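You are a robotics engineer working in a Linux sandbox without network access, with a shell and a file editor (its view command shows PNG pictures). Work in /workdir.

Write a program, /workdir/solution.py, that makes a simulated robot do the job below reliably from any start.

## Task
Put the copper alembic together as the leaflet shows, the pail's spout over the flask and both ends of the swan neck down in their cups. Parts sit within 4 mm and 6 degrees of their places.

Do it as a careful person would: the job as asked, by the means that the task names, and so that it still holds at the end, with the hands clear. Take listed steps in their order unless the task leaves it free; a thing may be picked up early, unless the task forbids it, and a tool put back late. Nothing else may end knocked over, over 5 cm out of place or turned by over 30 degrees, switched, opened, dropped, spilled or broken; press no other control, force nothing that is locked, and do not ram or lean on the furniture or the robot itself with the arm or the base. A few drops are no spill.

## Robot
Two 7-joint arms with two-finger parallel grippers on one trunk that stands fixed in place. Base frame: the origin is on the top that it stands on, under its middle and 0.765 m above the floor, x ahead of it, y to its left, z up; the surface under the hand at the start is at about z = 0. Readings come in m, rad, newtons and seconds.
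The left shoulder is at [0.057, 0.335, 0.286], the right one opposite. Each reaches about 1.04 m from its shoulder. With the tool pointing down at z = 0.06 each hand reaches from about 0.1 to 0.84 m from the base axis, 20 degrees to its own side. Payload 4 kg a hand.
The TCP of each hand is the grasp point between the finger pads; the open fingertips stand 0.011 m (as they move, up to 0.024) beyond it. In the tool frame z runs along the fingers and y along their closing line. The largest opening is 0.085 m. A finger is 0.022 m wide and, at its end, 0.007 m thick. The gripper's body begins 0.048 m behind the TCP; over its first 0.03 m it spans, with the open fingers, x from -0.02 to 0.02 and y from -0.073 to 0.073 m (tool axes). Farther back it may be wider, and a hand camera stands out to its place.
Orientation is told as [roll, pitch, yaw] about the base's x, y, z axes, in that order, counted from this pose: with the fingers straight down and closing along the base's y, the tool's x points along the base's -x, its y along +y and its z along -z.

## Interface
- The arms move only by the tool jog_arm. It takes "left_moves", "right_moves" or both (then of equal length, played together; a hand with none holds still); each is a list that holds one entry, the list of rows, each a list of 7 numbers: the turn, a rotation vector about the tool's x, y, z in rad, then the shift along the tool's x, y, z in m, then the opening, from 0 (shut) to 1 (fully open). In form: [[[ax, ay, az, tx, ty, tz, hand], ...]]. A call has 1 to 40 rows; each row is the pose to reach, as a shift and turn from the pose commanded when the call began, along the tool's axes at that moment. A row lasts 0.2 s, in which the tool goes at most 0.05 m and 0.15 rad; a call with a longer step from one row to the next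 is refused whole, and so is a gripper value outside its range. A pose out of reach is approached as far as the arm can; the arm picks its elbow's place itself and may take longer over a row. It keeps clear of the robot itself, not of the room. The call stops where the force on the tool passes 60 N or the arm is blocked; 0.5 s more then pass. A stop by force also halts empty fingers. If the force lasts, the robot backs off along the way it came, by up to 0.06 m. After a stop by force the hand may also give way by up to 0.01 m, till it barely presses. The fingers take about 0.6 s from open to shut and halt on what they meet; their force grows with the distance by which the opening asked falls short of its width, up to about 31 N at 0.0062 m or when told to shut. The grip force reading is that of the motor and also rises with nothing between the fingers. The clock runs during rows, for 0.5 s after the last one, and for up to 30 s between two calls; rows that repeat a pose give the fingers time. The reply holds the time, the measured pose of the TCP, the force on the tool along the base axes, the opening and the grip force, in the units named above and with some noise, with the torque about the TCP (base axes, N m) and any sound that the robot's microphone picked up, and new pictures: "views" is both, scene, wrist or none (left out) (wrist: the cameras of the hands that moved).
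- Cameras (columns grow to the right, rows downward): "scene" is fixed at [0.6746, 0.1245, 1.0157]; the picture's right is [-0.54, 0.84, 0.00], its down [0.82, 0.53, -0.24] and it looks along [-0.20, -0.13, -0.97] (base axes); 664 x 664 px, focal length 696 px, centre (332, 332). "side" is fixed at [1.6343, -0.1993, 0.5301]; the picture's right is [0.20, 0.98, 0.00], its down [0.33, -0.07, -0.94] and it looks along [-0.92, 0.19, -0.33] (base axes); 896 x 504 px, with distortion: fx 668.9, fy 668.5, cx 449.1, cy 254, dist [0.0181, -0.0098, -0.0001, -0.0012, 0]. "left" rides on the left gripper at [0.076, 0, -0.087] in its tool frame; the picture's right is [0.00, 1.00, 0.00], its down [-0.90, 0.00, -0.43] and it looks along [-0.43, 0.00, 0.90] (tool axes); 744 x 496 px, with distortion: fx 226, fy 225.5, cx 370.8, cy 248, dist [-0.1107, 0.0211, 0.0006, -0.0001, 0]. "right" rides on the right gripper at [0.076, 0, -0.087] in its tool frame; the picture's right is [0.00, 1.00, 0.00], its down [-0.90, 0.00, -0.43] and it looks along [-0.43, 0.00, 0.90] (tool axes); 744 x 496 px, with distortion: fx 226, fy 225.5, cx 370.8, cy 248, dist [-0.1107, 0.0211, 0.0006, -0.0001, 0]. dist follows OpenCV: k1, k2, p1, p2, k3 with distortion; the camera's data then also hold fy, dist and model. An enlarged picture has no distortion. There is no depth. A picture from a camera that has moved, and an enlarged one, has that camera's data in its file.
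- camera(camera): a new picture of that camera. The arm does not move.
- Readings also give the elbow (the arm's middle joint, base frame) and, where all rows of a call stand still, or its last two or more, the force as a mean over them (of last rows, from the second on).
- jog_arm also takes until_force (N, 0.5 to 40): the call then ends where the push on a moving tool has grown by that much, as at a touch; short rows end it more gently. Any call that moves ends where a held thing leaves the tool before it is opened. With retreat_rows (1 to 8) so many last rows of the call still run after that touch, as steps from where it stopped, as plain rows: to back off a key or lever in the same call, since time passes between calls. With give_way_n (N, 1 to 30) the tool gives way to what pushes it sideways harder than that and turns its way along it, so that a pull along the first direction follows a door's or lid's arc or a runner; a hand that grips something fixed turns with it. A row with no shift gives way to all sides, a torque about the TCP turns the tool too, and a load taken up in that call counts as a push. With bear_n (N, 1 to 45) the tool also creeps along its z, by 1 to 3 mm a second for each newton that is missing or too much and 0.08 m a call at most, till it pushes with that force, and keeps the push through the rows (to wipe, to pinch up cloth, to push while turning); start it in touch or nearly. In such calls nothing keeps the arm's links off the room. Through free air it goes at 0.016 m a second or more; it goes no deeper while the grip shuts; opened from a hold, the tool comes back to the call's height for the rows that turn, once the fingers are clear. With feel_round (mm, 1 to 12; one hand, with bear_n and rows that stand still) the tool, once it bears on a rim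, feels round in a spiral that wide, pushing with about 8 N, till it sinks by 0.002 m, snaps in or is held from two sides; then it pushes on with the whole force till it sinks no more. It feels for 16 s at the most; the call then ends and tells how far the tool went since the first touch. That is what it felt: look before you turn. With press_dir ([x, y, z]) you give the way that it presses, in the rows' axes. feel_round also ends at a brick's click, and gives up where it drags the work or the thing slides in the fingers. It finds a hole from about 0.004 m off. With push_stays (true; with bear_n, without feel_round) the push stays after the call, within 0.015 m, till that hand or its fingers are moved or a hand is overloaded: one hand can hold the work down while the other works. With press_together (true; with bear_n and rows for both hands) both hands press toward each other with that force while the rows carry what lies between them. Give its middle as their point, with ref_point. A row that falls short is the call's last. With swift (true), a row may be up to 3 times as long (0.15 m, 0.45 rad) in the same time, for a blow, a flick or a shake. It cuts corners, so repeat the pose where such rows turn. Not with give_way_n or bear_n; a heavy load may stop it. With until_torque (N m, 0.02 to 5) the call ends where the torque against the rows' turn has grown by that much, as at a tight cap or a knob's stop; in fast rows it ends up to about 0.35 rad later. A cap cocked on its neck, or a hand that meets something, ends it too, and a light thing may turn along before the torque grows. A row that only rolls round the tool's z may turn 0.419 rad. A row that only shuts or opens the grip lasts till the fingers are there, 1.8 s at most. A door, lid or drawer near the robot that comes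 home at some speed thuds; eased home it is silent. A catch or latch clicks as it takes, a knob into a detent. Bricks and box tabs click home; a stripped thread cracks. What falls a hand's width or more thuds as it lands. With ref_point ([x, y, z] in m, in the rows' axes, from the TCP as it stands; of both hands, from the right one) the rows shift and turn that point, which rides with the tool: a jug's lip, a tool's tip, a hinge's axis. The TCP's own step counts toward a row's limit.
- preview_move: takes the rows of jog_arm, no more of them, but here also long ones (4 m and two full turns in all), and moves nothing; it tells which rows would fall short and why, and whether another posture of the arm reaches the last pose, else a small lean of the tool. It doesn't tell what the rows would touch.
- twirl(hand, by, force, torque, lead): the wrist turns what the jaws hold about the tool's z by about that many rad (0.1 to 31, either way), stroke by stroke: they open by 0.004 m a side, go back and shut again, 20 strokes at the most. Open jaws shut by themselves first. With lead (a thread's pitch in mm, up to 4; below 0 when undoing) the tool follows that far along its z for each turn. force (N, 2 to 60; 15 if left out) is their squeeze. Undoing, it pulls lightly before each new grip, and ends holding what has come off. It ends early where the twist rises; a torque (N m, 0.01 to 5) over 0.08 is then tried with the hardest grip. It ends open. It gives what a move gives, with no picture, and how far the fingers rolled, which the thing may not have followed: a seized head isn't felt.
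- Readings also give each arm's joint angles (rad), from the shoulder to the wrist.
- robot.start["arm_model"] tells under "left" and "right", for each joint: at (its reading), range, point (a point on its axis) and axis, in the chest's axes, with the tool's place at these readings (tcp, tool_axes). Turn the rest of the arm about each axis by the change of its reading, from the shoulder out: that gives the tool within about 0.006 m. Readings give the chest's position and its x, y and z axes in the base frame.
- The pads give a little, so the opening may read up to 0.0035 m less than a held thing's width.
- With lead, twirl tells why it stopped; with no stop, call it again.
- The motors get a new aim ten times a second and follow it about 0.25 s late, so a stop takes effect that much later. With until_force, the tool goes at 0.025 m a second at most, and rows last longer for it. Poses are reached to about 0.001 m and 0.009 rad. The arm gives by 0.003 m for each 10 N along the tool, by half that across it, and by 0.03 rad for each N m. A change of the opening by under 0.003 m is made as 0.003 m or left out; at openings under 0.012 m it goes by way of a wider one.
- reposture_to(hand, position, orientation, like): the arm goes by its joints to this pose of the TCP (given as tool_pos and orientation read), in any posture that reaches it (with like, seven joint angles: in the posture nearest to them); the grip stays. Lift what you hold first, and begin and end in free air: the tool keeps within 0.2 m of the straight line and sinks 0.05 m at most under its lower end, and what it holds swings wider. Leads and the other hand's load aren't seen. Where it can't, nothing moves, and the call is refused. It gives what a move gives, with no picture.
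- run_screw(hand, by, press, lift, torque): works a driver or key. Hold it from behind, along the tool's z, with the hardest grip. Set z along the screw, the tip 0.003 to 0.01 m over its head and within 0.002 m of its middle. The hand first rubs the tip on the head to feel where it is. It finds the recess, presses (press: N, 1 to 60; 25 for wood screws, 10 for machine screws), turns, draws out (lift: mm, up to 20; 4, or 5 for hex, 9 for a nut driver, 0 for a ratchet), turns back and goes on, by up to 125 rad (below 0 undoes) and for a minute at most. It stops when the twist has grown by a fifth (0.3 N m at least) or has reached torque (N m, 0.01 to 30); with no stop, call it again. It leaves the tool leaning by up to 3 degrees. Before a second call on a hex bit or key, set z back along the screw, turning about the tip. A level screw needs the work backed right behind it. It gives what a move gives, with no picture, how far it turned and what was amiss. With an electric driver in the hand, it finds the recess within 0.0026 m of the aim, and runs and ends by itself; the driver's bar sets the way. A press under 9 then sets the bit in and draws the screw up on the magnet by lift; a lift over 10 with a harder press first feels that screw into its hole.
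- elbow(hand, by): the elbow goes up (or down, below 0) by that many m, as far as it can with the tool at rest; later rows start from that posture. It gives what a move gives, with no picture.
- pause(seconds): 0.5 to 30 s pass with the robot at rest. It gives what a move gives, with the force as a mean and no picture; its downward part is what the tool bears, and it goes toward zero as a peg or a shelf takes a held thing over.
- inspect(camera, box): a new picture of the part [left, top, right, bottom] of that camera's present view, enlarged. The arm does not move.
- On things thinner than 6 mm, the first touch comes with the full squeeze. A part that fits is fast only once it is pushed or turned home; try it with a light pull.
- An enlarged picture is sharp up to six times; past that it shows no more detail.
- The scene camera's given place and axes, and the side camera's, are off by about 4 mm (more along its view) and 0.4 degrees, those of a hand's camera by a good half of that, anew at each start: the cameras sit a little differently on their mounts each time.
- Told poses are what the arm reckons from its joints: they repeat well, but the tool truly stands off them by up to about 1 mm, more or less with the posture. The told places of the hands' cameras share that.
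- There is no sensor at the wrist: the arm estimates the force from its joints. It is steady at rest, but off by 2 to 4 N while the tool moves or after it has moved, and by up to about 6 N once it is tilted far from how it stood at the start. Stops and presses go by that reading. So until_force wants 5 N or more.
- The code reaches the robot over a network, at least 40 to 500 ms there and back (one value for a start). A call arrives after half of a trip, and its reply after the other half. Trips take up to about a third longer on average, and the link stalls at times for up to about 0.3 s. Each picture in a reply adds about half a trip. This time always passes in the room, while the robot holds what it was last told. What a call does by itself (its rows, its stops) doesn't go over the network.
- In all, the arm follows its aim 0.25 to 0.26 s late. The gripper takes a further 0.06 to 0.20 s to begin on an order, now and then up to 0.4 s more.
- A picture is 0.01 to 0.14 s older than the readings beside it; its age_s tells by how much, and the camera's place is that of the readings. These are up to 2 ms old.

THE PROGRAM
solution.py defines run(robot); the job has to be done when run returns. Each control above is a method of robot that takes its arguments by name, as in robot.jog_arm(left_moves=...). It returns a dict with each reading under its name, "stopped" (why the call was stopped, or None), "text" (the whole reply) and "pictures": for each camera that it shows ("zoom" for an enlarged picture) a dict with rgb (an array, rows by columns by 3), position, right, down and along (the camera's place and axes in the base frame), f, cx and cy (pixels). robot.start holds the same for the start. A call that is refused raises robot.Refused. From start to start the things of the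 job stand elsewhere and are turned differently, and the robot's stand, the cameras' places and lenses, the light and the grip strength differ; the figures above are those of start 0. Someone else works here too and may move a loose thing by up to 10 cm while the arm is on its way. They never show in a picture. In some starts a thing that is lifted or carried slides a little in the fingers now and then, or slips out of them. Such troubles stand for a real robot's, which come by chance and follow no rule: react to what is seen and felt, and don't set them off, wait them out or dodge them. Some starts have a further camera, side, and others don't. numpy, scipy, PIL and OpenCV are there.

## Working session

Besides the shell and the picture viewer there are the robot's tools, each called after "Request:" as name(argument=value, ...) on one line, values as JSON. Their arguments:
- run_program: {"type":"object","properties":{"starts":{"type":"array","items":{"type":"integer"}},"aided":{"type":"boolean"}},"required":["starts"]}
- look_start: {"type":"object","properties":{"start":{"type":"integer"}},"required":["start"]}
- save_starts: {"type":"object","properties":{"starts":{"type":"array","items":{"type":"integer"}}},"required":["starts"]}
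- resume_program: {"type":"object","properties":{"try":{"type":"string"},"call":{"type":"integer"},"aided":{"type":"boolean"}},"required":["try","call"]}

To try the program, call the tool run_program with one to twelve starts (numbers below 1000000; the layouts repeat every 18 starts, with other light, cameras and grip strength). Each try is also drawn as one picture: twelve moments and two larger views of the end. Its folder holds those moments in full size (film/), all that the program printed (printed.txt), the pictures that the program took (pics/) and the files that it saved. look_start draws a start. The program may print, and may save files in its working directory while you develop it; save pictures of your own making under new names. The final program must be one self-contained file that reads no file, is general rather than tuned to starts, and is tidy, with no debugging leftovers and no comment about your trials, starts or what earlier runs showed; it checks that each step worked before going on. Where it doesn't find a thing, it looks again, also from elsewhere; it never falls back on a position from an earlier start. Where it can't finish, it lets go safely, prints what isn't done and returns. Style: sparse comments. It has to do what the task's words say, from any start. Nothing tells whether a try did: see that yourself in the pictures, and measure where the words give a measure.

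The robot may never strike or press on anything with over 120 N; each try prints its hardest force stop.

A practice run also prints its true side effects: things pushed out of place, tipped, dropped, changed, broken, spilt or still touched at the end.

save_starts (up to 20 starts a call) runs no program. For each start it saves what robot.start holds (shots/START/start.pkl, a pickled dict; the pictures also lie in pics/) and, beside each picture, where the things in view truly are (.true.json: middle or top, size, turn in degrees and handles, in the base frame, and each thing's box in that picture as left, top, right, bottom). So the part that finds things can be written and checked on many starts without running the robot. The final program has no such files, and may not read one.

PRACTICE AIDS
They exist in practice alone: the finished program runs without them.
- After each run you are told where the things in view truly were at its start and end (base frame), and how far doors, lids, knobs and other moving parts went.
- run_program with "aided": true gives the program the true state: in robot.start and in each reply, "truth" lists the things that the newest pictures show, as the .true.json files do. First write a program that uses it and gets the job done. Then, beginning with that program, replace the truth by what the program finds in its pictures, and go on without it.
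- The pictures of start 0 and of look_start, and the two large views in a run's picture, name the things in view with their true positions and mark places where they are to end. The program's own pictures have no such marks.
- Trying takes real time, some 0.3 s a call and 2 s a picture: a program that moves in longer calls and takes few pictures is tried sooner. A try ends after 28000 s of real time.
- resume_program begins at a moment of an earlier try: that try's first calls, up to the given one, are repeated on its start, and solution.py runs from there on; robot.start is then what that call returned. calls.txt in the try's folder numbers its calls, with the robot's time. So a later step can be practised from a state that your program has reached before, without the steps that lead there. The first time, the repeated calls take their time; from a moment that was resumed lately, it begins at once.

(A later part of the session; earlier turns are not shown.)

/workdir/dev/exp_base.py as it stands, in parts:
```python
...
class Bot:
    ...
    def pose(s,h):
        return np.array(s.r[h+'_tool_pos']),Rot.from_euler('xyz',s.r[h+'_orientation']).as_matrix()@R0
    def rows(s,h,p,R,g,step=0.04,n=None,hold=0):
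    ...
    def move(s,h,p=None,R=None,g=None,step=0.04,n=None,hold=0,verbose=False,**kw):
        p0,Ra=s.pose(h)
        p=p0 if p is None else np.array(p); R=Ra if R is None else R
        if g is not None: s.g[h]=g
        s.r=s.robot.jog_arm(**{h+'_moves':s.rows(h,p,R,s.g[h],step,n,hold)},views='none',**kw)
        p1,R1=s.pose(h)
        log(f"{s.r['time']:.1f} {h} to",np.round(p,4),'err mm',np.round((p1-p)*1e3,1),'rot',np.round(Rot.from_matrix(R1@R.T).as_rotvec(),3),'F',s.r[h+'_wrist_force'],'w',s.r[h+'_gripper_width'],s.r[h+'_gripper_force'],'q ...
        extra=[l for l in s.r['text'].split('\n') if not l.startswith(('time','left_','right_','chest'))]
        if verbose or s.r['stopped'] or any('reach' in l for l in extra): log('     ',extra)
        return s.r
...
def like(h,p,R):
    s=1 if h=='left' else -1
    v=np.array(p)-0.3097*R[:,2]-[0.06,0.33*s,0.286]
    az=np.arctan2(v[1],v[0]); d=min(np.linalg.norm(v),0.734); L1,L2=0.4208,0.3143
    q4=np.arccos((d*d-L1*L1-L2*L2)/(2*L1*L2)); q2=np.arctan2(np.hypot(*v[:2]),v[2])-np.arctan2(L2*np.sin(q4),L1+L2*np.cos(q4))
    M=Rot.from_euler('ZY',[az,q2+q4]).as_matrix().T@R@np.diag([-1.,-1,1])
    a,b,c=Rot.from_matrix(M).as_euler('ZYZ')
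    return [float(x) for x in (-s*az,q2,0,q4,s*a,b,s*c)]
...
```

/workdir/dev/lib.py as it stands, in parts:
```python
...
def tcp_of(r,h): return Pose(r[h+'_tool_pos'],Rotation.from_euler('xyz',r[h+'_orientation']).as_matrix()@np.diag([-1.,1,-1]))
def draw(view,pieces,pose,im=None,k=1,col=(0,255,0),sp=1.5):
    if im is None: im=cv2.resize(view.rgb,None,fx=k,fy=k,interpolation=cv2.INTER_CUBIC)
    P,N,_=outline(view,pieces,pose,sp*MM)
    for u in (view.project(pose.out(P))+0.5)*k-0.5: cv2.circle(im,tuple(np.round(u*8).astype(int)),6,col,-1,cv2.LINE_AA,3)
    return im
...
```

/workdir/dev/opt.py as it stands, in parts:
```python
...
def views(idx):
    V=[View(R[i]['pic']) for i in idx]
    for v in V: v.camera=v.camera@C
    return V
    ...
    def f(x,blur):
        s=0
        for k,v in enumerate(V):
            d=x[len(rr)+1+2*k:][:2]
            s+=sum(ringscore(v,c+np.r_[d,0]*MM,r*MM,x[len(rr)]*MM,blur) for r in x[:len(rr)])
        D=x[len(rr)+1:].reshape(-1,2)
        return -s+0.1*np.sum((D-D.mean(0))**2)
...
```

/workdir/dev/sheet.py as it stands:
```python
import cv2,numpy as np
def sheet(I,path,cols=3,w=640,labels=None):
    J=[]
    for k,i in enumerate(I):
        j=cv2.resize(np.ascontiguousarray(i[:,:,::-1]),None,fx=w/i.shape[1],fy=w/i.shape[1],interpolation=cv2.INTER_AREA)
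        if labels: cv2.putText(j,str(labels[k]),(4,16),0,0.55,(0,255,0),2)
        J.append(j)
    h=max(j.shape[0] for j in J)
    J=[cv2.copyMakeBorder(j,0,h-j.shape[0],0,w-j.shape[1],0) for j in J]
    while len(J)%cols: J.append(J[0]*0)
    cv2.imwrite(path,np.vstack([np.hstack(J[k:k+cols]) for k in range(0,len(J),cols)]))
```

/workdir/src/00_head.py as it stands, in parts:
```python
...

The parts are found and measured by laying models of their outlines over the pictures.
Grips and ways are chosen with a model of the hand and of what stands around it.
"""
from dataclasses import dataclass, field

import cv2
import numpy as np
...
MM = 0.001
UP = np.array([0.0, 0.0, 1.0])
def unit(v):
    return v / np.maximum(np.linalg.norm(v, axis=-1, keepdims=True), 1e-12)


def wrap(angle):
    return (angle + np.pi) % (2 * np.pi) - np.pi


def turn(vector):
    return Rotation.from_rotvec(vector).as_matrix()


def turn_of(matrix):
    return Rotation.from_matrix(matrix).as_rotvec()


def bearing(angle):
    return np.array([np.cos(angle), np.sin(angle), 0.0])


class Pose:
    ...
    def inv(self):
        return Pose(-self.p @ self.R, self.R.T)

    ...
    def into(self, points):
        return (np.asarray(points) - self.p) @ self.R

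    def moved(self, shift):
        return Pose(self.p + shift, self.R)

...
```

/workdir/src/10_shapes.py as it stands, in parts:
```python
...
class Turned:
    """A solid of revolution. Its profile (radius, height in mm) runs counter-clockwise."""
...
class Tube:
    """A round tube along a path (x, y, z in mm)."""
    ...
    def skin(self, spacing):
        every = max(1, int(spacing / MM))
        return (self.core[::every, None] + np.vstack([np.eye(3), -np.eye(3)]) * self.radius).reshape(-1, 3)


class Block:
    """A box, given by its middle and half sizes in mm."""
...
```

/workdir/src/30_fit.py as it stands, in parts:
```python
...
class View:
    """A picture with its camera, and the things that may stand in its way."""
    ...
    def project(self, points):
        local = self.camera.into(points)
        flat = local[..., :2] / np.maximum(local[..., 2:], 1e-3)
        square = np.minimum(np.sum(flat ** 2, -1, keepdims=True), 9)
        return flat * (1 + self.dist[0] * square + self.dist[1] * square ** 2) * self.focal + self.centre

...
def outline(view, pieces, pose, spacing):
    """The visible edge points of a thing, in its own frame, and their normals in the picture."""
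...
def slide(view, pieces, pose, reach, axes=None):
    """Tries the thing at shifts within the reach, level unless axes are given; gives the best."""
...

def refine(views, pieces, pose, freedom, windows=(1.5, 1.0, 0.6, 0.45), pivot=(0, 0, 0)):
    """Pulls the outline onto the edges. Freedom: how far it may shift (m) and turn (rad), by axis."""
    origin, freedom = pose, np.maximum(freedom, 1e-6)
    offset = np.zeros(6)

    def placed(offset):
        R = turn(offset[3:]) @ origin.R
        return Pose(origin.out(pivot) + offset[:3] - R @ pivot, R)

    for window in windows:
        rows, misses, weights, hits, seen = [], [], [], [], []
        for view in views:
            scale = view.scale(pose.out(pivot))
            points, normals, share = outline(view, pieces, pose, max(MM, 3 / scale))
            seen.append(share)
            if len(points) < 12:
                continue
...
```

```bash
cd /workdir && cat > src/40_arm.py <<'E'
# ---------------------------------------------------------------- the arms

OPEN = 0.085
TOLD_ZERO = np.diag([-1.0, 1.0, -1.0])
FINGERS_DOWN = np.diag([1.0, -1.0, -1.0])
UPPER_ARM, FOREARM, WRIST = 0.4208, 0.3143, 0.3097


class Trouble(Exception):
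    """A step did not work out."""


def attitude(heading, tilt=0.0):
    """Fingers down and the camera toward the heading; the tilt swings the fingertips that way."""
    return turn(heading * UP) @ turn([0, -tilt, 0]) @ FINGERS_DOWN


def fingertip(width):
    """How far the fingertips stand beyond the TCP at this opening."""
    return np.sqrt(0.0575 ** 2 - (width / 2 - 0.0057) ** 2) - 0.0328


def fingers(width):
    half, tip = width / 2 / MM, fingertip(width) / MM
    swing = np.arctan2(half - 5, tip + 33)
    return [Block((0, 0, -80), (19, 37, 32))] + [piece for side in (1, -1) for piece in (
        Block((0, side * (half + 3.4), tip - 19), (11, 3.4, 19)),
        Block((0, side * (half + 9.5), tip - 23), (7.5, 3, 15)),
        Block((0, side * (half + 11), tip - 44), (13.5, 9, 7)),
        Block((0, side * (half + 21) / 2, (tip - 121) / 2), (19.5, 6, 30), (-side * swing, 0, 0)),
        Block((0, side * (half / 2 + 39), tip - 64), (13.5, 12, 20)))]


HAND_BODY = np.vstack([piece.skin(14 * MM) for piece in (
    Turned([(0, -200), (45, -200), (40, -150), (38, -100), (0, -100)]), Block((70, 0, -114), (33, 15, 21)),
    Block((-47, 0, -117), (13, 16, 22)), Block((55, 0, -185), (25, 45, 15)))])


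def hand_points(width):
    pieces = fingers(width)
    return np.vstack([HAND_BODY] + [piece.skin(7 * MM if piece.half[1] < 4 * MM else 14 * MM) for piece in pieces])


def pad_edges(width):
    """The edges of the finger pads that the hand's own camera sees."""
    lines = np.array([[(11, 1.75, -36), (11, 1.75, -8)], [(11, 6.8, -36), (11, 6.8, -8)],
                      [(-11, 0.2, -36), (-11, 0.2, -8)], [(11, 2.3, -37.9), (11, 6.4, -37.9)],
                      [(-4, 0.25, 0), (4, 0.25, 0)], [(9, 1.7, -0.6), (9, 5.8, -0.6)]])
    lines = lines + np.array([0, width / 2, fingertip(width)]) / MM
    return [Tube(line * [1, side, 1], 0) for line in lines for side in (1, -1)]


class Arm:
    def __init__(self, robot, side):
        self.robot, self.side = robot, side
        self.sign = 1 if side == "left" else -1
        self.shoulder = np.array([0.06, 0.33 * self.sign, 0.286])
        self.rest = Pose((0.26, 0.31 * self.sign, 0.37), attitude(0))
        self.opening = OPEN
        self.read(robot.start)
        self.aim = self.pose
        self.whole = robot.start["pictures"][side]
        self.lens = self.pose.inv() @ View(self.whole).camera

    def read(self, reply):
        def told(name):
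            return np.array(reply[f"{self.side}_{name}"])

        self.pose = Pose(told("tool_pos"), Rotation.from_euler("xyz", told("orientation")).as_matrix() @ TOLD_ZERO)
        self.width, self.force = float(told("gripper_width")), told("wrist_force")
        self.joints = told("joint angles")

    def posture(self, pose):
        """The joint angles with the elbow up and the middle line of the links; None if out of easy reach."""
        wrist = pose.p - WRIST * pose.R[:, 2]
        x, y, z = wrist - self.shoulder
        span, out, azimuth = np.linalg.norm([x, y, z]), np.hypot(x, y), np.arctan2(y, x)
        if not (0.27 < span < 0.722 and out > 0.12 and x > -0.1 and wrist[2] < 0.77):
            return None
        bend = np.arccos((span ** 2 - UPPER_ARM ** 2 - FOREARM ** 2) / (2 * UPPER_ARM * FOREARM))
        droop = np.arctan2(out, z) - np.arctan2(FOREARM * np.sin(bend), UPPER_ARM + FOREARM * np.cos(bend))
        along = bearing(azimuth) * np.sin(droop + bend) + UP * np.cos(droop + bend)
        across = bearing(azimuth + np.pi / 2)
        m = np.array([np.cross(across, along), across, along]) @ pose.R
        joints = np.array([-azimuth, droop, 0, bend, np.arctan2(m[1, 2], m[0, 2]), np.arccos(m[2, 2]),
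                           np.arctan2(-m[2, 1], m[2, 0])]) * [self.sign, 1, 1, 1, self.sign, 1, self.sign]
        if not (0.25 < joints[5] < 1.95 and abs(joints[4]) < 2.0 and abs(joints[6]) < 2.7):
            return None
        return joints, np.vstack([np.linspace(wrist - FOREARM * along, wrist, 9),
                                  np.linspace(wrist, pose.p - 0.2 * pose.R[:, 2], 4)])

    def line(self, start, goal, shares):
        """Poses between two others; the hand turns the way round that its wrist allows."""
        ends = []
        for pose in (start, goal):
            swing = unit(np.cross(-UP, pose.R[:, 2])) * np.arccos(np.clip(-pose.R[2, 2], -1, 1))
            outward = np.arctan2(*(pose.p - self.shoulder)[1::-1])
            heading = outward + wrap(Pose(R=turn(-swing) @ pose.R).yaw - outward)
            ends.append(np.r_[pose.p, turn(-heading * UP) @ swing, heading])
        return [Pose(x[:3], turn(x[6] * UP) @ turn(x[3:6]) @ FINGERS_DOWN)
                for x in ends[0] + np.outer(shares, ends[1] - ends[0])]

    def jog(self, poses, **stops):
        """Goes through the poses, one to a row. Tells whether it got to the end."""
        for first in range(0, len(poses), 40):
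            chunk = poses[first:first + 40]
            rows = [[float(x) for x in (*turn_of(step.R), *step.p, self.opening / OPEN)]
                    for step in (self.aim.inv() @ pose for pose in chunk)]
            reply = self.robot.jog_arm(**{f"{self.side}_moves": [rows]}, views="none", **stops)
            self.read(reply)
            self.aim = chunk[-1]
            if reply["stopped"] or "out of reach" in reply["text"] or max(apart(self.pose, self.aim) / [5 * MM, 0.05]) > 1:
                self.aim = self.pose
                return False
        return True

    def paced(self, poses, step):
        """Rows along a chain of poses, easing in and out."""
        times = np.cumsum([0] + [max(apart(a, b) / [step, 0.12]) + 1e-6 for a, b in zip(poses, poses[1:])])
        share = np.linspace(0, 1, int(1.5 * times[-1]) + 3)[1:]
        places = np.interp((3 - 2 * share) * share ** 2 * times[-1], times, np.arange(len(poses))) - 1e-9
        return [self.line(poses[int(at)], poses[int(at) + 1], [at % 1])[0] for at in places]

    def go(self, *goals, step=0.03, **stops):
        """Straight to each goal in turn."""
        legs = zip((self.aim, *goals), goals)
        return self.jog([row for a, b in legs for row in self.paced(self.line(a, b, np.linspace(0, 1, 9)), step)], **stops)

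    def grip(self, opening):
        self.opening = min(opening, OPEN)
        self.jog([self.aim] * 3)

    def straighten(self):
        """Brings the elbow back up, where the plans expect it."""
        posture = self.posture(self.aim)
        if posture is None or np.abs(posture[0] - self.joints).max() < 0.35:
            return
        try:
            self.read(self.robot.reposture_to(
                hand=self.side, position=self.aim.p.tolist(), like=posture[0].tolist(),
                orientation=Rotation.from_matrix(self.aim.R @ TOLD_ZERO).as_euler("xyz").tolist()))
            self.aim = self.pose
        except self.robot.Refused:
            pass

    def unwind(self):
        """From any start to the rest pose: up, in toward the shoulder, and the camera to the outside."""
        start = self.pose
        high = np.r_[start.p[:2], max(start.p[2], self.rest.p[2] - 0.02)]
        for goal in (high, self.rest.p):
            self.jog(self.paced([self.aim, Pose(goal, self.aim.R)], 0.03))
        twist = -self.sign * self.joints[6]
        self.jog([self.aim @ Pose(R=turn(twist * share * UP)) for share in np.linspace(0, 1, 16)[1:]])
        self.go(self.rest)
        self.straighten()

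    def view(self, points, screens=()):
        """An enlarged picture from the hand's camera that takes in the points."""
        camera = self.pose @ self.lens
        whole = View(self.whole, camera)
        pixels = np.clip(whole.project(points), 0, whole.size)
        middle = (pixels.min(0) + pixels.max(0)) / 2
        half = np.maximum(np.ptp(pixels, axis=0) / 2 + 8, whole.size / 12)
        box = np.clip([middle - half, middle + half], 0, whole.size).astype(int).ravel().tolist()
        picture = self.robot.inspect(camera=self.side, box=box)["pictures"]["zoom"]
        return View(picture, camera, [(fingers(self.width), self.pose), *screens])

    def calibrate(self):
        """Finds how the camera really sits on the hand, from where it sees the finger pads."""
        edges = pad_edges(self.width)
        view = self.view(self.pose.out(np.vstack([edge.core for edge in edges]) * [2, 1.2, 1]))
        view.screens, view.camera = [], self.lens
        pose = slide(view, edges, Pose(), 7 * MM, np.eye(3))
        fit = refine([view], edges, pose, [3 * MM] * 3 + [0.004] * 3, (0.8, 0.6, 0.4))
        if fit.match > 0.5:
            self.lens = fit.pose.inv() @ self.lens
        return fit


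E
cat > src/50_room.py <<'E'
# ---------------------------------------------------------------- room to move

@cache
def skin(name, spacing):
    return np.vstack([piece.skin(spacing) for piece in SHAPES[name]])


class Room:
    """What stands on the table, as heights within growing distances of each spot."""
    CORNER, CELL, CELLS = np.array([-0.1, -0.8]), 2 * MM, np.array([620, 800])
    RINGS = np.array([0, 2, 4, 6, 10, 14, 20, 28, 38, 50, 66, 90]) * MM
    LINK = 0.05
    BUNCH = [0.17, 0.26, 0.45, 0.52], [0.09, 0.16, 0.15, 0.0]

    def __init__(self, things, flowers):
        self.flowers = flowers
        layer = np.zeros(self.CELLS, np.float32)
        for name, pose in things.items():
            points = pose.out(skin(name, 1.8 * MM))
            np.maximum.at(layer, self.cells(points), points[:, 2])
        layers = []
        for growth in np.rint(np.diff(self.RINGS) / self.CELL).astype(int):
            layer = cv2.dilate(layer, cv2.getStructuringElement(cv2.MORPH_ELLIPSE, (2 * growth + 1,) * 2))
            layers.append(layer)
        self.heights = np.dstack(layers)

    def cells(self, points):
        return tuple(np.clip((points[:, :2] - self.CORNER) / self.CELL, 0, self.CELLS - 1).astype(int).T)

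    def clearance(self, points):
        over = np.maximum(points[:, 2:] - self.heights[self.cells(points)], 0)
        return np.hypot(self.RINGS[:-1] + MM, over).min(1)

    def off_flowers(self, points):
        if self.flowers is None:
            return np.ones(len(points))
        aside = np.linalg.norm(points[:, :2] - self.flowers, axis=1) - np.interp(points[:, 2], *self.BUNCH)
        return np.maximum(aside, points[:, 2] - self.BUNCH[0][-1])

    def ease(self, arm, pose, body):
        """From 1, with room to spare for the arm and the points that ride on the tool, to 0, with none."""
        posture = arm.posture(pose)
        if posture is None:
            return 0.0
        points, links = pose.out(body), posture[1]
        wanted = 6 * MM + 0.08 * np.linalg.norm(body, axis=1)
        return max(0.0, min(1.0, (self.clearance(points) / wanted).min(), self.off_flowers(points).min() / 0.03,
                            (np.minimum(self.clearance(links), self.off_flowers(links)).min() - self.LINK) / 0.03))

    def lift(self, points, margin):
        """How far the points have to rise to keep the margin."""
        layer = np.searchsorted(self.RINGS[1:], margin - 1e-6)
        return max(0.0, (self.heights[(*self.cells(points), layer)] + margin - points[:, 2]).max())

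    def way(self, arm, goal, body):
        """Legs of poses to the goal: straight up, across like a string drawn over all that is there, and down."""
        length, angle = apart(arm.aim, goal)
        shares = np.linspace(0, 1, int(max(length / 0.012, angle / 0.06)) + 3)
        aside = unit(np.cross(UP, goal.p - arm.aim.p)) * np.sin(np.pi * shares)[:, None]
        line = arm.line(arm.aim, goal, shares)
        for margin, gap in ((0.02, 0.02), (0.01, 0.0)):
            for bow in (0, 0.05, -0.05, 0.1, -0.1, 0.17, -0.17, 0.25, -0.25):
                poses = [pose.moved(bow * shift) for pose, shift in zip(line, aside)]
                lifts = taut([max(self.lift(pose.out(body), margin),
                                  self.lift(pose.out(np.outer([-0.24, -0.28, -WRIST], UP)), margin + 0.046))
                              for pose in poses])
                poses = [pose.moved(lift * UP) for pose, lift in zip(poses, lifts)]
                if all(self.passes(arm, pose, body, gap) for pose in poses[1:]):
                    return [arm.aim, poses[0]], poses, [poses[-1], goal]
        raise Trouble(f"the {arm.side} arm has no clear way")

    def passes(self, arm, pose, body, gap):
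        posture = arm.posture(pose)
        return (posture is not None and self.off_flowers(pose.out(body)).min() > gap
                and min(self.off_flowers(posture[1]).min(), self.clearance(posture[1]).min()) > self.LINK + gap / 2)


def taut(heights):
    """The line of a string drawn over evenly spaced heights."""
    held = [0]
    while held[-1] < len(heights) - 1:
        ahead = np.array(heights[held[-1] + 1:]) - heights[held[-1]]
        held.append(held[-1] + 1 + int(np.argmax(ahead / np.arange(1, len(ahead) + 1))))
    return np.interp(np.arange(len(heights)), held, np.array(heights)[held])


E
python - <<'E'
import re
s=open('/workdir/src/00_head.py').read()
s=s.replace("from dataclasses import dataclass, field\n","from dataclasses import dataclass\nfrom functools import cache\n")
s=s.rstrip('\n')+'''


def apart(a, b):
    """The distance and the angle between two poses."""
    return np.array([np.linalg.norm(a.p - b.p), np.arccos(np.clip((np.sum(a.R * b.R) - 1) / 2, -1, 1))])


'''
open('/workdir/src/00_head.py','w').write(s)
s=open('/workdir/src/30_fit.py').read()
s=s.replace('''def refine(views, pieces, pose, freedom, windows=(1.5, 1.0, 0.6, 0.45), pivot=(0, 0, 0)):
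    """Pulls the outline onto the edges. Freedom: how far it may shift (m) and turn (rad), by axis."""
    origin, freedom = pose, np.maximum(freedom, 1e-6)
    offset = np.zeros(6)

    def placed(offset):
        R = turn(offset[3:]) @ origin.R
        return Pose(origin.out(pivot) + offset[:3] - R @ pivot, R)
''','''def refine(views, pieces, pose, freedom, windows=(1.5, 1.0, 0.6, 0.45), pivot=(0, 0, 0), axes=np.eye(3)):
    """Pulls the outline onto the edges. Freedom: how far it may shift (m) and turn (rad), by axis."""
    origin, freedom = pose, np.maximum(freedom, 1e-6)
    offset = np.zeros(6)

    def placed(offset):
        R = turn(axes @ offset[3:]) @ origin.R
        return Pose(origin.out(pivot) + axes @ offset[:3] - R @ pivot, R)
''')
open('/workdir/src/30_fit.py','w').write(s)
s=open('/workdir/src/10_shapes.py').read()
s=s.replace('''        every = max(1, int(spacing / MM))
        return (self.core[::every, None] + np.vstack([np.eye(3), -np.eye(3)]) * self.radius).reshape(-1, 3)''','''        every = max(1, int(spacing / MM))
        return (self.core[::every, None] + unit(np.indices((3, 3, 3)).reshape(3, -1).T - 1.0) * self.radius).reshape(-1, 3)''')
open('/workdir/src/10_shapes.py','w').write(s)
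E
cat > dev/t3.py <<'E'
from opt import *
class Rb: start=pickle.load(open('/workdir/shots/9/start.pkl','rb'))
a=Arm(Rb,'left'); print(a.lens.p,a.lens.R,len(hand_points(0.05)))
import exp_base as E
for h,t in((0.3,0.2),(-1.2,0.5),(2,-0.3)):
    p=Pose((0.55,0.1,0.1),attitude(h,t)); print(a.posture(p)[0],np.array(E.like('left',p.p,p.R)))
for i in(1,2,3):
    v=View(R[i]['pic']); tcp=tcp_of(R[i]['r'],'left'); w=R[i]['r']['left_gripper_width']; lens=tcp.inv()@v.camera; v.camera=lens
    import time; t=time.time(); e=pad_edges(w); p=slide(v,e,Pose(),7*MM,np.eye(3)); f=refine([v],e,p,[3*MM]*3+[0.004]*3,(0.8,0.6,0.4))
    L=f.pose.inv()@lens; d=L@(lens@C).inv(); print(f.match,f.pose.p*1e3,turn_of(f.pose.R)*1e3,'resid',d.p*1e3,turn_of(d.R)*1e3,time.time()-t)
I=[]
for i in(1,2,3):
    v=views([i])[0]; I.append(draw(v,fingers(R[i]['r']['left_gripper_width']),tcp_of(R[i]['r'],'left'),k=2,sp=1))
R6=pickle.load(open('/workdir/runs/006_start12/recs.pkl','rb')); by={r['tag']:r for r in R6}
r=by['held swan neck']; v=View(r['pic']); tcp=tcp_of(r['r'],'left'); w=r['r']['left_gripper_width']
I.append(draw(v,fingers(w),tcp,k=2,sp=1))
sheet(I,'/workdir/view/a.png',2,800)
E
cd dev; python t3.py; rm -f log.txt
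```

```text
[ 0.08 -0.   -0.09] [[ 0.   -0.9  -0.43]
 [ 1.    0.   -0.  ]
 [ 0.   -0.43  0.9 ]] 1084
[ 0.52  0.68  0.    1.63  0.22  0.71 -0.98] [ 0.52  0.68  0.    1.63  0.22  0.71 -0.98]
[ 0.21  0.65  0.    1.84 -0.89  0.54  1.74] [ 0.21  0.65  0.    1.84 -0.89  0.54  1.74]
[ 0.31  0.65  0.    1.72 -0.39  0.6  -2.01] [ 0.31  0.65  0.    1.72 -0.39  0.6  -2.01]
1.0 [2.12 1.08 1.15] [ 1.79 -0.57  0.36] resid [-0.08 -0.07  0.19] [-1.67  0.92  0.24] 0.3665735721588135
1.0 [2.06 1.2  1.29] [1.48 0.03 0.65] resid [-0.01 -0.19  0.04] [-1.36  0.33 -0.05] 0.29119372367858887
0.9941176470588236 [1.83 1.22 1.76] [1.64 0.47 1.24] resid [ 0.22 -0.21 -0.42] [-1.52 -0.11 -0.65] 0.32526063919067383
```

View /workdir/view/a.png

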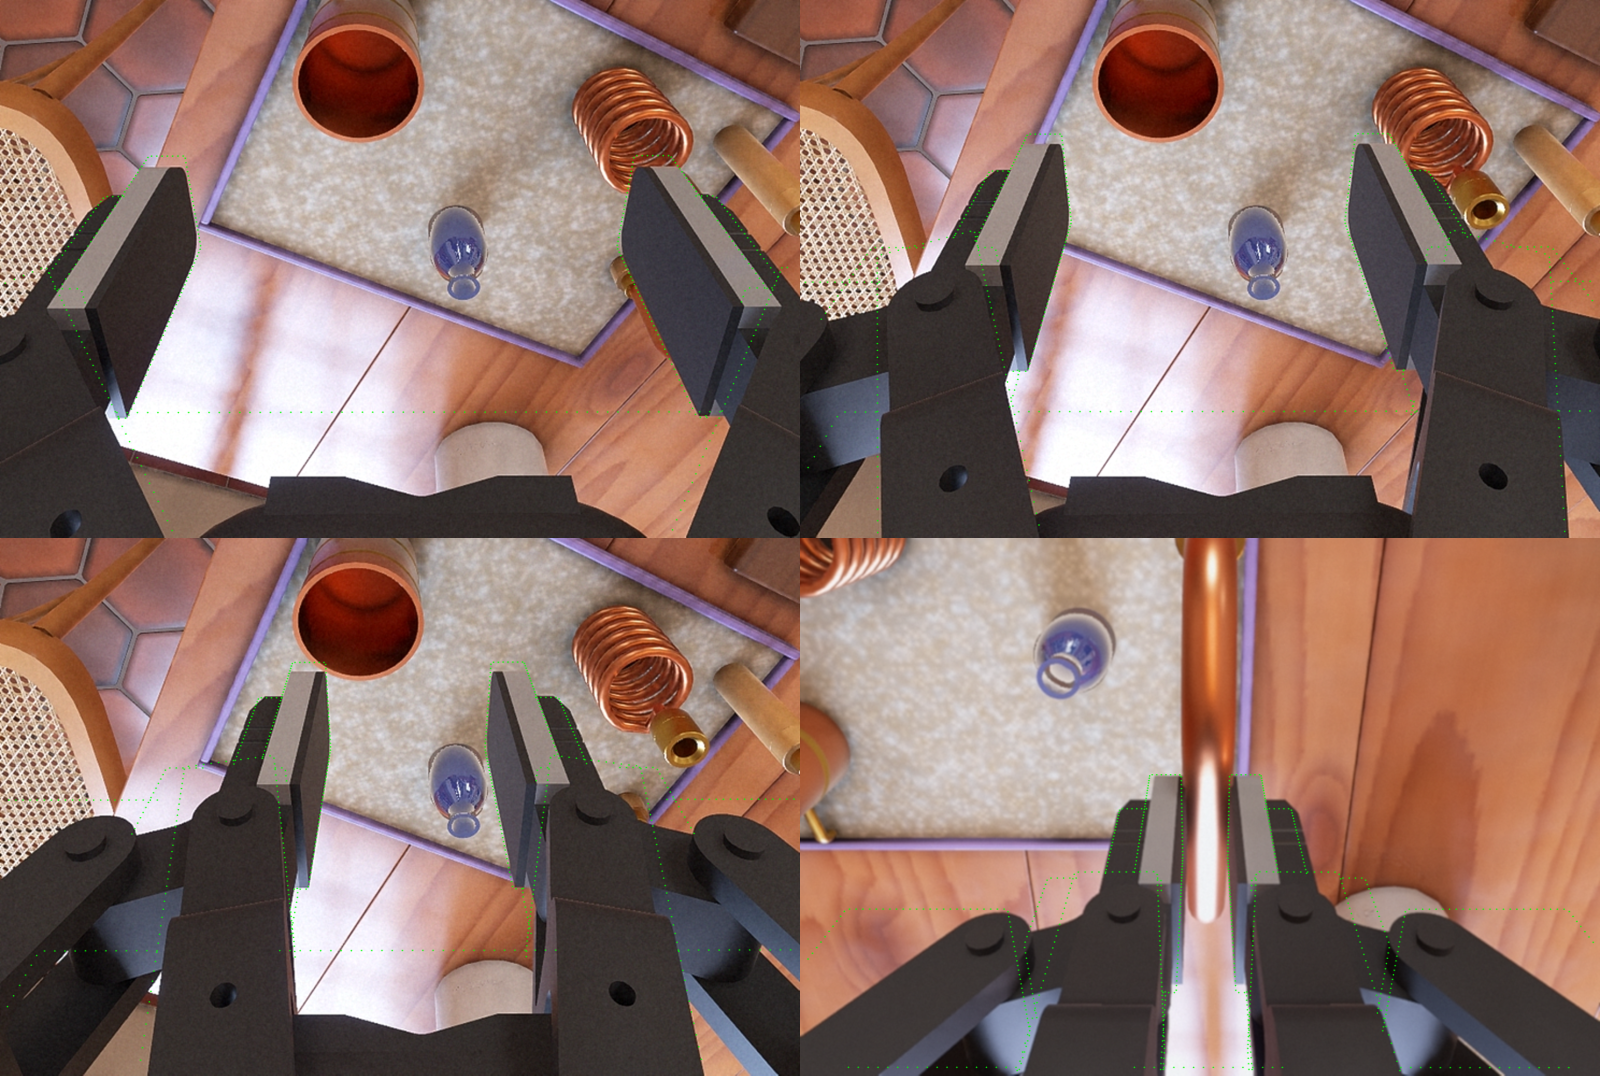

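```bash
cd /workdir && python - <<'E'
s=open('/workdir/src/40_arm.py').read()
s=s.replace("Block((0, 0, -80), (19, 37, 32))","Block((0, 0, -87), (19, 37, 25))").replace("(half + 11), tip - 44), (13.5, 9, 7))","(half + 11), tip - 47), (13.5, 9, 7))").replace("tip - 64), (13.5, 12, 20)","tip - 66), (13.5, 12, 20)")
open('/workdir/src/40_arm.py','w').write(s)
E
cat > src/80_job.py <<'E'
# ---------------------------------------------------------------- the job

TILTS = np.radians([0, 10, 20, 30, 40, 50, -10, -20, -30])
HEADINGS = np.radians(range(0, 360, 15))
LEVEL = np.array([3 * MM, 3 * MM, 0, 0, 0, 0])


@dataclass
class Plan:
    arm: Arm
    held: Pose     # the part in the tool's frame
    spin: float    # how the part is turned on its seat
    rise: float    # how high over its grip the hand is clear of the part
    cost: float


def grasp(part, pose, R):
    """Where the TCP goes for the pads to take the standing part at its grip."""
    upright = -R[2, 2]
    beyond = max(part.grip - part.floor - 9 * np.sqrt(1 - min(upright, 1) ** 2), 3) * MM / upright
    low = (part.floor + 9 * np.sqrt(1 - min(upright, 1) ** 2)) * MM + beyond * upright
    return Pose(pose.out(low * UP) - R[:, 2] * (fingertip(part.width * MM) - beyond), R)


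def spun(pose, angle):
    return pose @ Pose(R=turn(angle * UP))


class Job:
    def __init__(self, robot):
        self.arms = [Arm(robot, side) for side in ("left", "right")]
        self.things, self.flowers = {}, None
        self.done = []

    def room(self, without=None):
        return Room({name: pose for name, pose in self.things.items() if name != without}, self.flowers)

    def screens(self, without=()):
        return [(SHAPES[name], pose) for name, pose in self.things.items() if name not in without]

    def travel(self, arm, goal, room, load=np.zeros((0, 3))):
        for other in self.arms:
            if other is not arm and max(apart(other.aim, other.rest)) > 0.03:
                self.follow(other, other.rest, self.room(), hand_points(other.width))
        self.follow(arm, goal, room, np.vstack([hand_points(max(arm.width, arm.opening)), load]))

    def follow(self, arm, goal, room, body):
        legs = [leg for leg in room.way(arm, goal, body) if max(apart(leg[0], leg[-1])) > 0.3 * MM]
        if not arm.jog([row for leg in legs for row in arm.paced(leg, 0.03)]):
            raise Trouble(f"the {arm.side} arm was stopped on its way")
        arm.straighten()

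    def seat(self, name):
        """Where the part belongs, given where the things under it were last seen."""
        part = PARTS[name]
        yaw = self.things["stand"].yaw
        seat = Pose(self.things[part.base].p, turn(yaw * UP)) @ Pose(np.array(part.seat) * MM)
        if name == "neck":
            first, second = self.things["helmet"].p, self.things["coil"].p
            seat = Pose([*(first + second)[:2] / 2, seat.p[2]], turn(np.arctan2(*(second - first)[1::-1]) * UP))
        return seat

    def plan(self, name):
        """The arm and the grip that leave most room, both where the part stands and where it goes."""
        part, pose, seat, room = PARTS[name], self.things[name], self.seat(name), self.room(name)
        upright = Pose(pose.p, turn(pose.yaw * UP))
        taking, leaving = (hand_points(min(part.width * MM + play, OPEN)) for play in (14 * MM, 8 * MM))
        rise = max(skin(name, 3 * MM)[:, 2].max() - (part.floor - 32) * MM, 0.06)

        def cost(arm, tool, body, rise):
            ease = room.ease(arm, tool, body)
            if ease < 0.2 or arm.posture(tool.moved(rise * UP)) is None:
                return np.inf
            joints = arm.posture(tool)[0]
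            return 8 * (1 - ease) ** 2 + 0.04 * joints[6] ** 2 + 0.03 / joints[3] ** 2

        picks = []
        for arm in self.arms:
            for heading in (pose.yaw + np.array([0, np.pi]) if name == "neck" else HEADINGS):
                for tilt in TILTS:
                    tool = grasp(part, upright, attitude(heading, tilt))
                    picks.append((cost(arm, tool, taking, rise + 0.03) + tilt ** 2 - 0.3 * min(tilt, 0), arm, tool))
        best = Plan(None, None, 0, rise, np.inf)
        for first, arm, tool in sorted(picks, key=lambda pick: pick[0]):
            held = tool.inv() @ upright
            for spin in np.linspace(0, 2 * np.pi, part.ways, False) if first < best.cost else ():
                total = first + 0.05 * abs(wrap(seat.yaw + spin - pose.yaw))
                if total < best.cost:
                    total += cost(arm, spun(seat, spin) @ held.inv(), leaving, part.depth * MM + 0.06)
                if total < best.cost:
                    best = Plan(arm, held, spin, rise, total)
        if best.arm is None:
            raise Trouble(f"there is no room to handle the {name}")
        return best

    def locate(self, name, view, reach):
        """Measures a standing part near the place where it is thought to be."""
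        part, pose = PARTS[name], self.things[name]
        pieces = SHAPES[name] + (SHAPES["rack"] if name == "neck" else [])
        pose = slide(view, pieces, pose, reach)
        return refine([view], pieces, pose, LEVEL + [0, 0, 0, 0, 0, 0.05 * bool(part.mark)])

    def around(self, name, pose, margin):
        points = pose.out(skin(name, 8 * MM))
        return (points[:, None] + margin * np.vstack([np.eye(3)[:2], -np.eye(3)[:2]])).reshape(-1, 3)

    def take(self, name):
        part, plan = PARTS[name], self.plan(name)
        arm = plan.arm

        def tool():
            return self.things[name] @ plan.held.inv()

        arm.opening = OPEN
        self.travel(arm, tool().moved(plan.rise * UP), self.room())
        for reach in (15 * MM, 6 * MM):
            view = arm.view(self.around(name, self.things[name], reach), self.screens([name, "rack"]))
            fit = self.locate(name, view, reach)
            if fit.match < 0.4:
                raise Trouble(f"the {name} is not where it was")
            self.things[name] = fit.pose
            if reach > 10 * MM:
                arm.opening = min((part.width + 14) * MM, OPEN)
                arm.go(tool().moved(plan.rise * UP))
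                if not arm.go(tool(), step=0.012, until_force=9):
                    arm.go(arm.aim.moved(plan.rise * UP))
                    raise Trouble(f"the hand met something by the {name}")
        if abs(arm.pose.into(tool().p)[1]) > 1.2 * MM:
            arm.go(tool())
        arm.grip(0)
        plan.held = arm.pose.inv() @ self.things.pop(name)
        plan.held.p[1] -= plan.held.out(part.grip * MM * UP)[1]
        self.check_grip(name, plan)
        return plan

    def check_grip(self, name, plan):
        if abs(plan.arm.width - PARTS[name].width * MM) > 5 * MM:
            raise Trouble(f"the {name} is not in the hand")

    def in_hand(self, name, plan, view):
        """Measures how the part sits in the fingers now."""
        tool, pivot = plan.arm.pose, PARTS[name].grip * MM * UP
        freedom = [2 * MM, 0.3 * MM, 1 * MM, 0.005, 0.02, 0.005]
        fit = refine([view], SHAPES[name], tool @ plan.held, freedom, pivot=pivot, axes=tool.R)
        plan.held = tool.inv() @ fit.pose
        return fit

    def sockets(self, name):
        bases = {PARTS[name].base: PARTS[name].socket}
        return {**bases, "helmet": SHAPES["helmet"]} if name == "neck" else bases

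    def lookout(self, name, plan, over, room, load):
        """A pose beside the seat from which the camera sees the socket past the part."""
        arm, body = plan.arm, np.vstack([hand_points(plan.arm.width), load])
        options = []
        for angle in np.radians(range(0, 360, 30)):
            for aside, higher in ((0.035, 0.0), (0.06, 0.0), (0.09, 0.0), (0.06, 0.04), (0.09, 0.04)):
                tool = over.moved(aside * bearing(angle) + higher * UP)
                if room.lift(tool.out(body), 0.014) > 0 or not room.passes(arm, tool, body, 0.02):
                    continue
                merit = 1.0
                for base, pieces in self.sockets(name).items():
                    view = View(arm.whole, tool @ arm.lens, [(fingers(arm.width), tool), (SHAPES[name], tool @ plan.held)])
                    points, _, seen = outline(view, pieces, self.things[base], 5 * MM)
                    if seen:
                        merit = min(merit, seen * unit(view.camera.p - self.things[base].out(points.mean(0)))[2])
                    else:
                        merit = 0
                options.append((merit - aside - higher - 0.3 * np.linalg.norm(tool.p - arm.aim.p), tool))
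        return max(options, key=lambda option: option[0])[1] if options else over

    def put(self, name, plan):
        part, arm, room = PARTS[name], plan.arm, self.room()
        load = plan.held.out(skin(name, 6 * MM))

        def tool(above):
            return (spun(self.seat(name), plan.spin) @ plan.held.inv()).moved(above * MM * UP)

        self.travel(arm, self.lookout(name, plan, tool(part.depth + 24), room, load), room, load)
        self.check_grip(name, plan)
        sockets = self.sockets(name)
        points = [self.things[base].out(piece.skin(8 * MM)) for base in sockets for piece in sockets[base]]
        view = arm.view(np.vstack(points + [arm.pose.out(load)]))
        self.in_hand(name, plan, view)
        view.screens.append((SHAPES[name], arm.pose @ plan.held))
        for base, pieces in sockets.items():
            self.measure_socket(base, pieces, view)
        self.travel(arm, tool(part.depth + 24), room, load)
        arm.go(tool(part.depth + 6))
        self.check_grip(name, plan)
        self.in_hand(name, plan, arm.view(arm.pose.out(load)))
        arm.go(tool(part.depth + 3))
        arm.go(tool(-1.5), step=0.005, until_force=10)
        short = arm.pose.p[2] - tool(0).p[2]
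        if short > 2.2 * MM:
            arm.go(tool(part.depth + 24))
            raise Trouble(f"the {name} does not go in")
        self.things[name] = spun(self.seat(name), plan.spin)
        arm.grip(arm.width + 9 * MM)
        arm.go(arm.aim.moved(plan.rise * UP))
        arm.grip(OPEN)

    def measure_socket(self, base, pieces, view):
        pose = slide(view, pieces, self.things[base], 5 * MM)
        fit = refine([view], pieces, pose, LEVEL)
        if fit.match > 0.4:
            self.things[base] = fit.pose
        return fit

    def check_seated(self, name, arm):
        view = arm.view(self.around(name, self.things[name], 5 * MM), self.screens([name]))
        pose = slide(view, SHAPES[name], self.things[name], 4 * MM)
        fit = refine([view], SHAPES[name], pose, [3 * MM] * 3 + [0.03] * 3)
        return fit

    def assemble(self):
        for arm in self.arms:
            arm.unwind()
            arm.calibrate()
        self.survey()
        for name in PARTS:
            plan = self.take(name)
            self.put(name, plan)
            self.check_seated(name, plan.arm)
            self.done.append(name)
        for arm in self.arms:
            self.travel(arm, arm.rest, self.room())


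def run(robot):
    Job(robot).assemble()
E
cat > dev/tail.py <<'E'


# ================= development only
import pickle, time as _time, traceback
np.set_printoptions(precision=1,suppress=True,linewidth=250)
NAMES=dict(burner='spirit burner',brazier='iron brazier ring',boiler='copper boiler',sieve='brass sieve',column='lavender column',helmet='onion helmet',flask='blue glass flask',pail='cooling pail',coil='cooling coil',neck='swan neck',stand='alembic stand',leaflet='alembic leaflet')
LOG=open('log.txt','w'); TRUTH={}; RECS=[]; TAG=['']; NOW=[0.0]; CALLS=[0]; LAST={}
def log(*a): print(f'[{CALLS[0]} {NOW[0]:.0f}s]',*a,file=LOG,flush=True)
def true_pose(n):
    if NAMES.get(n) not in TRUTH: return None
    t=TRUTH[NAMES[n]]; c=np.array(t['centre']); c[2]=t['foot_top_z'][0]; a=np.radians(t['yaw'])
    if n=='pail': c-=0.016*bearing(a)
    return Pose(c,turn(UP*a))
class Spy:
    def __init__(s,robot): s.robot=robot; s.start=robot.start; s.Refused=robot.Refused; s.note(robot.start,'start',{})
    def note(s,r,name,kw):
        NOW[0]=r.get('time',NOW[0])
        if 'left_tool_pos' in r: LAST.update({k:v for k,v in r.items() if k not in('pictures','truth','arm_model')})
        for t in r.get('truth') or []:
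            o=TRUTH.get(t['name'])
            if o and (np.abs(np.subtract(o['centre'],t['centre'])).max()>0.0025 or abs(o['tilt']-t['tilt'])>1) and NAMES.get(TAG[0].split(' ')[-1])!=t['name']: log('   MOVED',t['name'],o['centre'],o['yaw'],'->',t['centre'],t['yaw'],t['tilt'])
            TRUTH[t['name']]=t
        if r.get('stopped') or 'reach' in r['text'] or 'sound' in r['text'] or 'thud' in r['text']: log('   !!',name,r.get('stopped'),[l[:160] for l in r['text'].split('\n') if not l.startswith(('time','left_','right_','chest'))])
        if name!='start':
            for c,p in (r.get('pictures') or {}).items():
                q=dict(p); q['rgb']=cv2.imencode('.webp',p['rgb'],[cv2.IMWRITE_WEBP_QUALITY,101])[1] if SAVE else None
                RECS.append(dict(cam=kw.get('camera'),tag=TAG[0],call=CALLS[0],pic=q,r=dict(LAST),truth=dict(TRUTH),state=STATE()))
    def __getattr__(s,name):
        def call(**kw):
            CALLS[0]+=1
            try: r=getattr(s.robot,name)(**kw)
            except s.Refused as e: log('   REFUSED',name,str(e)[:200]); raise
            s.note(r,name,kw); return r
        return call
JOB=[None]; SAVE=True
def STATE():
    j=JOB[0]
    return j and dict(things={n:(p.p,p.R) for n,p in j.things.items()},lens={a.side:(a.lens.p,a.lens.R) for a in j.arms},flowers=j.flowers)
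def hook(cls,name,after,tag=None):
    f=getattr(cls,name,None)
    if f is None: return
    def g(self,*a,**k):
        if tag: old=TAG[0]; TAG[0]=tag(self,*a)
        t=_time.process_time(); before=after(self,None,a,None) if getattr(after,'pre',0) else None
        try: r=f(self,*a,**k)
        finally:
            if tag: TAG[0]=old
        after(self,r,a,before if getattr(after,'pre',0) else _time.process_time()-t); return r
    setattr(cls,name,g)
def vs(n,pose):
    t=true_pose(n)
    return '' if t is None else f'vs truth {(pose.p-t.p)*1e3} yaw {np.degrees(wrap(pose.yaw-t.yaw)):.0f}'
def fs(f): return f'm{f.match:.2f} s{f.seen:.2f}'
def d_plan(j,p,a,t):
    tool=j.things[a[0]]@p.held.inv(); put=spun(j.seat(a[0]),p.spin)@p.held.inv()
    log('PLAN',a[0],p.arm.side,np.round(tool.p*1e3),'head %.0f->%.0f tilt %.0f cost %.2f cpu %.1f'%(np.degrees(tool.yaw),np.degrees(put.yaw),np.degrees(np.arcsin(tool.R[2,0])),p.cost,t))
def d_hand(j,f,a,b):
    if f is None: return a[1].held
    g=PARTS[a[0]].grip*MM*UP; h=a[1].held
    log('  hand',fs(f),'shift',(h.out(g)-b.out(g))*1e3,'turn',np.degrees(turn_of(h.R@b.R.T)),'w %.1f'%(a[1].arm.width*1e3))
d_hand.pre=1
def d_sock(j,f,a,b):
    if f is None: return j.things[a[0]]
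    log('  socket',a[0],fs(f),'shift',(f.pose.p-b.p)*1e3,vs(a[0],f.pose))
d_sock.pre=1
def d_seat(j,f,a,t): log('  seated',a[0],fs(f),'off',(f.pose.p-j.things[a[0]].p)*1e3,'lean %.1f'%np.degrees(f.pose.lean),vs(a[0],f.pose),TRUTH.get(NAMES[a[0]],{}).get('foot_top_z'))
def d_str(arm,r,a,b):
    if b is None: return arm.joints.copy()
    if np.abs(b-arm.joints).max()>0.05: log('  straighten',arm.side,np.round(b,2).tolist(),'->',np.round(arm.joints,2).tolist())
d_str.pre=1
hook(Job,'plan',d_plan)
hook(Job,'locate',lambda j,f,a,t:log('  locate',a[0],fs(f),vs(a[0],f.pose)))
hook(Job,'in_hand',d_hand); hook(Job,'measure_socket',d_sock)
hook(Job,'check_seated',d_seat,lambda j,n,*a:'seated '+n)
hook(Job,'take',lambda *a:None,lambda j,n,*a:'take '+n); hook(Job,'put',lambda *a:None,lambda j,n,*a:'put '+n)
hook(Arm,'calibrate',lambda arm,f,a,t:log('calib',arm.side,fs(f),f.pose.p*1e3,turn_of(f.pose.R)*1e3),lambda arm:'calib')
hook(Arm,'straighten',d_str)
_go=Arm.go
def go(arm,*goals,**k):
    r=_go(arm,*goals,**k)
    if 'until_force' in k: log('  guarded',r,'err',(arm.pose.p-goals[-1].p)*1e3,'F',arm.force)
    return r
Arm.go=go
_run=run
def run(robot):
    init=Job.__init__
    def new(self,r): init(self,r); JOB[0]=self
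    Job.__init__=new; t=_time.time()
    try: _run(Spy(robot))
    except Exception: log(traceback.format_exc()[-900:]); print('EXC',traceback.format_exc()[-200:])
    log('END real %.0f'%(_time.time()-t),JOB[0].done)
    pickle.dump(RECS,open('recs.pkl','wb'))
E
cat > dev/aid.py <<'E'
def survey(self):
    arm=self.arms[0]; robot=arm.robot; TAG[0]='survey'
    self.things={}
    scene=View(robot.start['pictures']['scene'])
    for c in ((0.37,0.27,0),(0.72,-0.08,0)):
        u=scene.project(np.array(c)); robot.inspect(camera='scene',box=[int(x) for x in np.clip([u-170,u+170],0,664).ravel()])
    robot.camera(camera='scene')
    for p,h,c in (((0.33,0.3,0.36),-0.3,(0.37,0.27,0)),((0.46,0.1,0.36),-0.5,(0.5,0.05,0)),((0.6,0.04,0.34),-0.55,(0.72,-0.08,0))):
        arm.go(Pose(p,attitude(h,0.15))); arm.straighten()
        robot.camera(camera='left')
        arm.view(np.array(c)+0.23*np.array([bearing(a) for a in HEADINGS]))
    for n in NAMES: self.things[n]=true_pose(n)
    self.things['rack']=self.things['neck']
    self.flowers=np.array(TRUTH['flower bunch']['centre'][:2])
Job.survey=survey
E
cat > build.sh <<'E'
#!/bin/bash
cd /workdir; cat src/*.py > solution.py; for f in "$@"; do cat dev/$f.py >> solution.py; done; python -c "import ast;ast.parse(open('/workdir/solution.py').read())"
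E
chmod +x build.sh; ./build.sh tail aid; cat > dev/t4.py <<'E'
from lib import *
import time
for k in range(18):
    class Rb: start=pickle.load(open(f'/workdir/shots/{k}/start.pkl','rb'))
    T={}
    for f in glob.glob(f'/workdir/shots/{k}/pics/*.true.json'): T.update({t['name']:t for t in json.load(open(f))['things']})
    j=Job(Rb); j.things={n:true_pose(T,n) for n in NAMES if NAMES[n] in T}
    if len(j.things)<12 or 'flower bunch' not in T: print(k,'missing',set(NAMES)-set(j.things)); continue
    j.things['rack']=j.things['neck']; j.flowers=np.array(T['flower bunch']['centre'][:2]); out=[]; t=time.time()
    for n in PARTS:
        try:
            p=j.plan(n); tool=j.things[n]@p.held.inv(); out.append(f"{n[:3]} {p.arm.side[0]}{np.degrees(np.arcsin(tool.R[2,0])):.0f} {p.cost:.1f}")
        except Trouble as e: out.append(n+' NONE')
        j.things[n]=j.seat(n)
    print(k,' | '.join(out),'%.0f'%(time.time()-t))
E
cd dev; python t4.py
```

```text
0 bur r20 2.4 | bra l0 0.1 | boi r10 0.1 | sie l10 4.0 | col r-10 0.2 | hel r0 0.0 | fla r10 0.4 | pai l0 0.0 | coi l0 0.0 | nec l0 0.0 3
1 burner NONE | bra r20 0.2 | boi r10 0.1 | sie l10 4.3 | col r-10 0.3 | hel r0 0.0 | fla l10 0.1 | pai l0 0.3 | coi r0 0.2 | nec l10 0.1 3
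2 bur r10 1.7 | bra l10 0.1 | boi r10 0.1 | sieve NONE | col r-10 0.2 | hel r0 0.0 | fla l10 0.3 | pai l0 0.0 | coi l-10 0.3 | nec l0 0.0 4
3 bur r20 2.4 | bra l10 0.1 | boi r10 0.1 | sie r10 4.0 | col r-10 0.2 | hel r0 0.0 | fla r10 0.4 | pai l0 0.3 | coi l0 0.2 | nec l0 0.0 3
4 burner NONE | bra l30 0.4 | boi r20 0.2 | sie l10 4.1 | col r-10 0.3 | hel r0 0.1 | fla r10 0.3 | pai l0 0.1 | coi l0 0.3 | nec l10 0.1 2
5 bur l10 1.7 | bra l30 0.4 | boi r20 0.2 | sie l10 4.1 | col r20 0.3 | hel r0 0.1 | fla r10 0.4 | pai l0 0.3 | coi l0 0.1 | nec l0 0.1 3
6 bur r10 1.7 | bra r20 0.2 | boi r20 0.2 | sieve NONE | col r0 0.1 | hel r0 0.0 | fla l10 0.1 | pai l0 0.1 | coi l0 0.2 | nec l0 0.1 2
7 bur r10 1.7 | bra l20 0.2 | boi r20 0.2 | sie r10 4.1 | col r10 0.1 | hel r0 0.1 | fla r10 0.4 | pai l0 0.1 | coi l0 0.0 | nec l0 0.0 3
8 bur r0 1.4 | bra l30 0.4 | boi r20 0.2 | sie r10 4.0 | col r20 0.2 | hel r0 0.1 | fla r10 0.4 | pai l0 0.1 | coi l0 0.0 | nec l10 0.1 4
9 bur r0 1.3 | bra r10 0.2 | boi r10 0.1 | sie r10 4.0 | col l10 0.1 | hel r0 0.0 | fla r10 0.3 | pai l0 0.3 | coi l0 0.0 | nec l0 0.0 5
10 bur l0 1.4 | bra l30 0.4 | boi r20 0.2 | sie r30 5.0 | col r10 0.1 | hel r0 0.1 | fla r-10 0.9 | pai l0 0.2 | coi l0 0.3 | nec l0 0.1 3
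11 bur l10 1.2 | bra l50 1.2 | boi r20 0.2 | sieve NONE | col l20 0.2 | hel r0 0.1 | fla r10 0.4 | pai l0 0.1 | coi l0 0.1 | nec l0 0.0 4
12 bur l30 2.9 | bra l0 0.1 | boi r20 0.3 | sie l10 4.0 | col l30 0.3 | hel r0 0.1 | fla l10 0.4 | pai l0 0.0 | coi l0 0.3 | nec l0 0.0 2
13 missing {'leaflet'}
14 burner NONE | bra r0 0.1 | boi r10 0.1 | sie r20 4.2 | col r-10 0.2 | hel r0 0.0 | fla r10 0.3 | pai l0 0.1 | coi r0 0.3 | nec l10 0.1 3
15 bur r0 1.4 | bra l10 0.1 | boi r10 0.1 | sie r-20 4.5 | col r-10 0.2 | hel r0 0.0 | fla r10 0.3 | pai l0 0.0 | coi r0 0.4 | nec l0 0.1 4
16 bur l10 1.4 | bra r30 0.6 | boi r20 0.2 | sieve NONE | col r-10 0.4 | hel r0 0.1 | fla r10 0.3 | pai l0 0.2 | coi l0 0.1 | nec l0 0.1 4
17 bur r20 2.4 | bra r10 0.1 | boi r10 0.1 | sie r10 4.0 | col r-10 0.2 | hel r0 0.0 | fla l10 0.2 | pai l0 0.0 | coi l0 0.3 | nec l0 0.0 3
```

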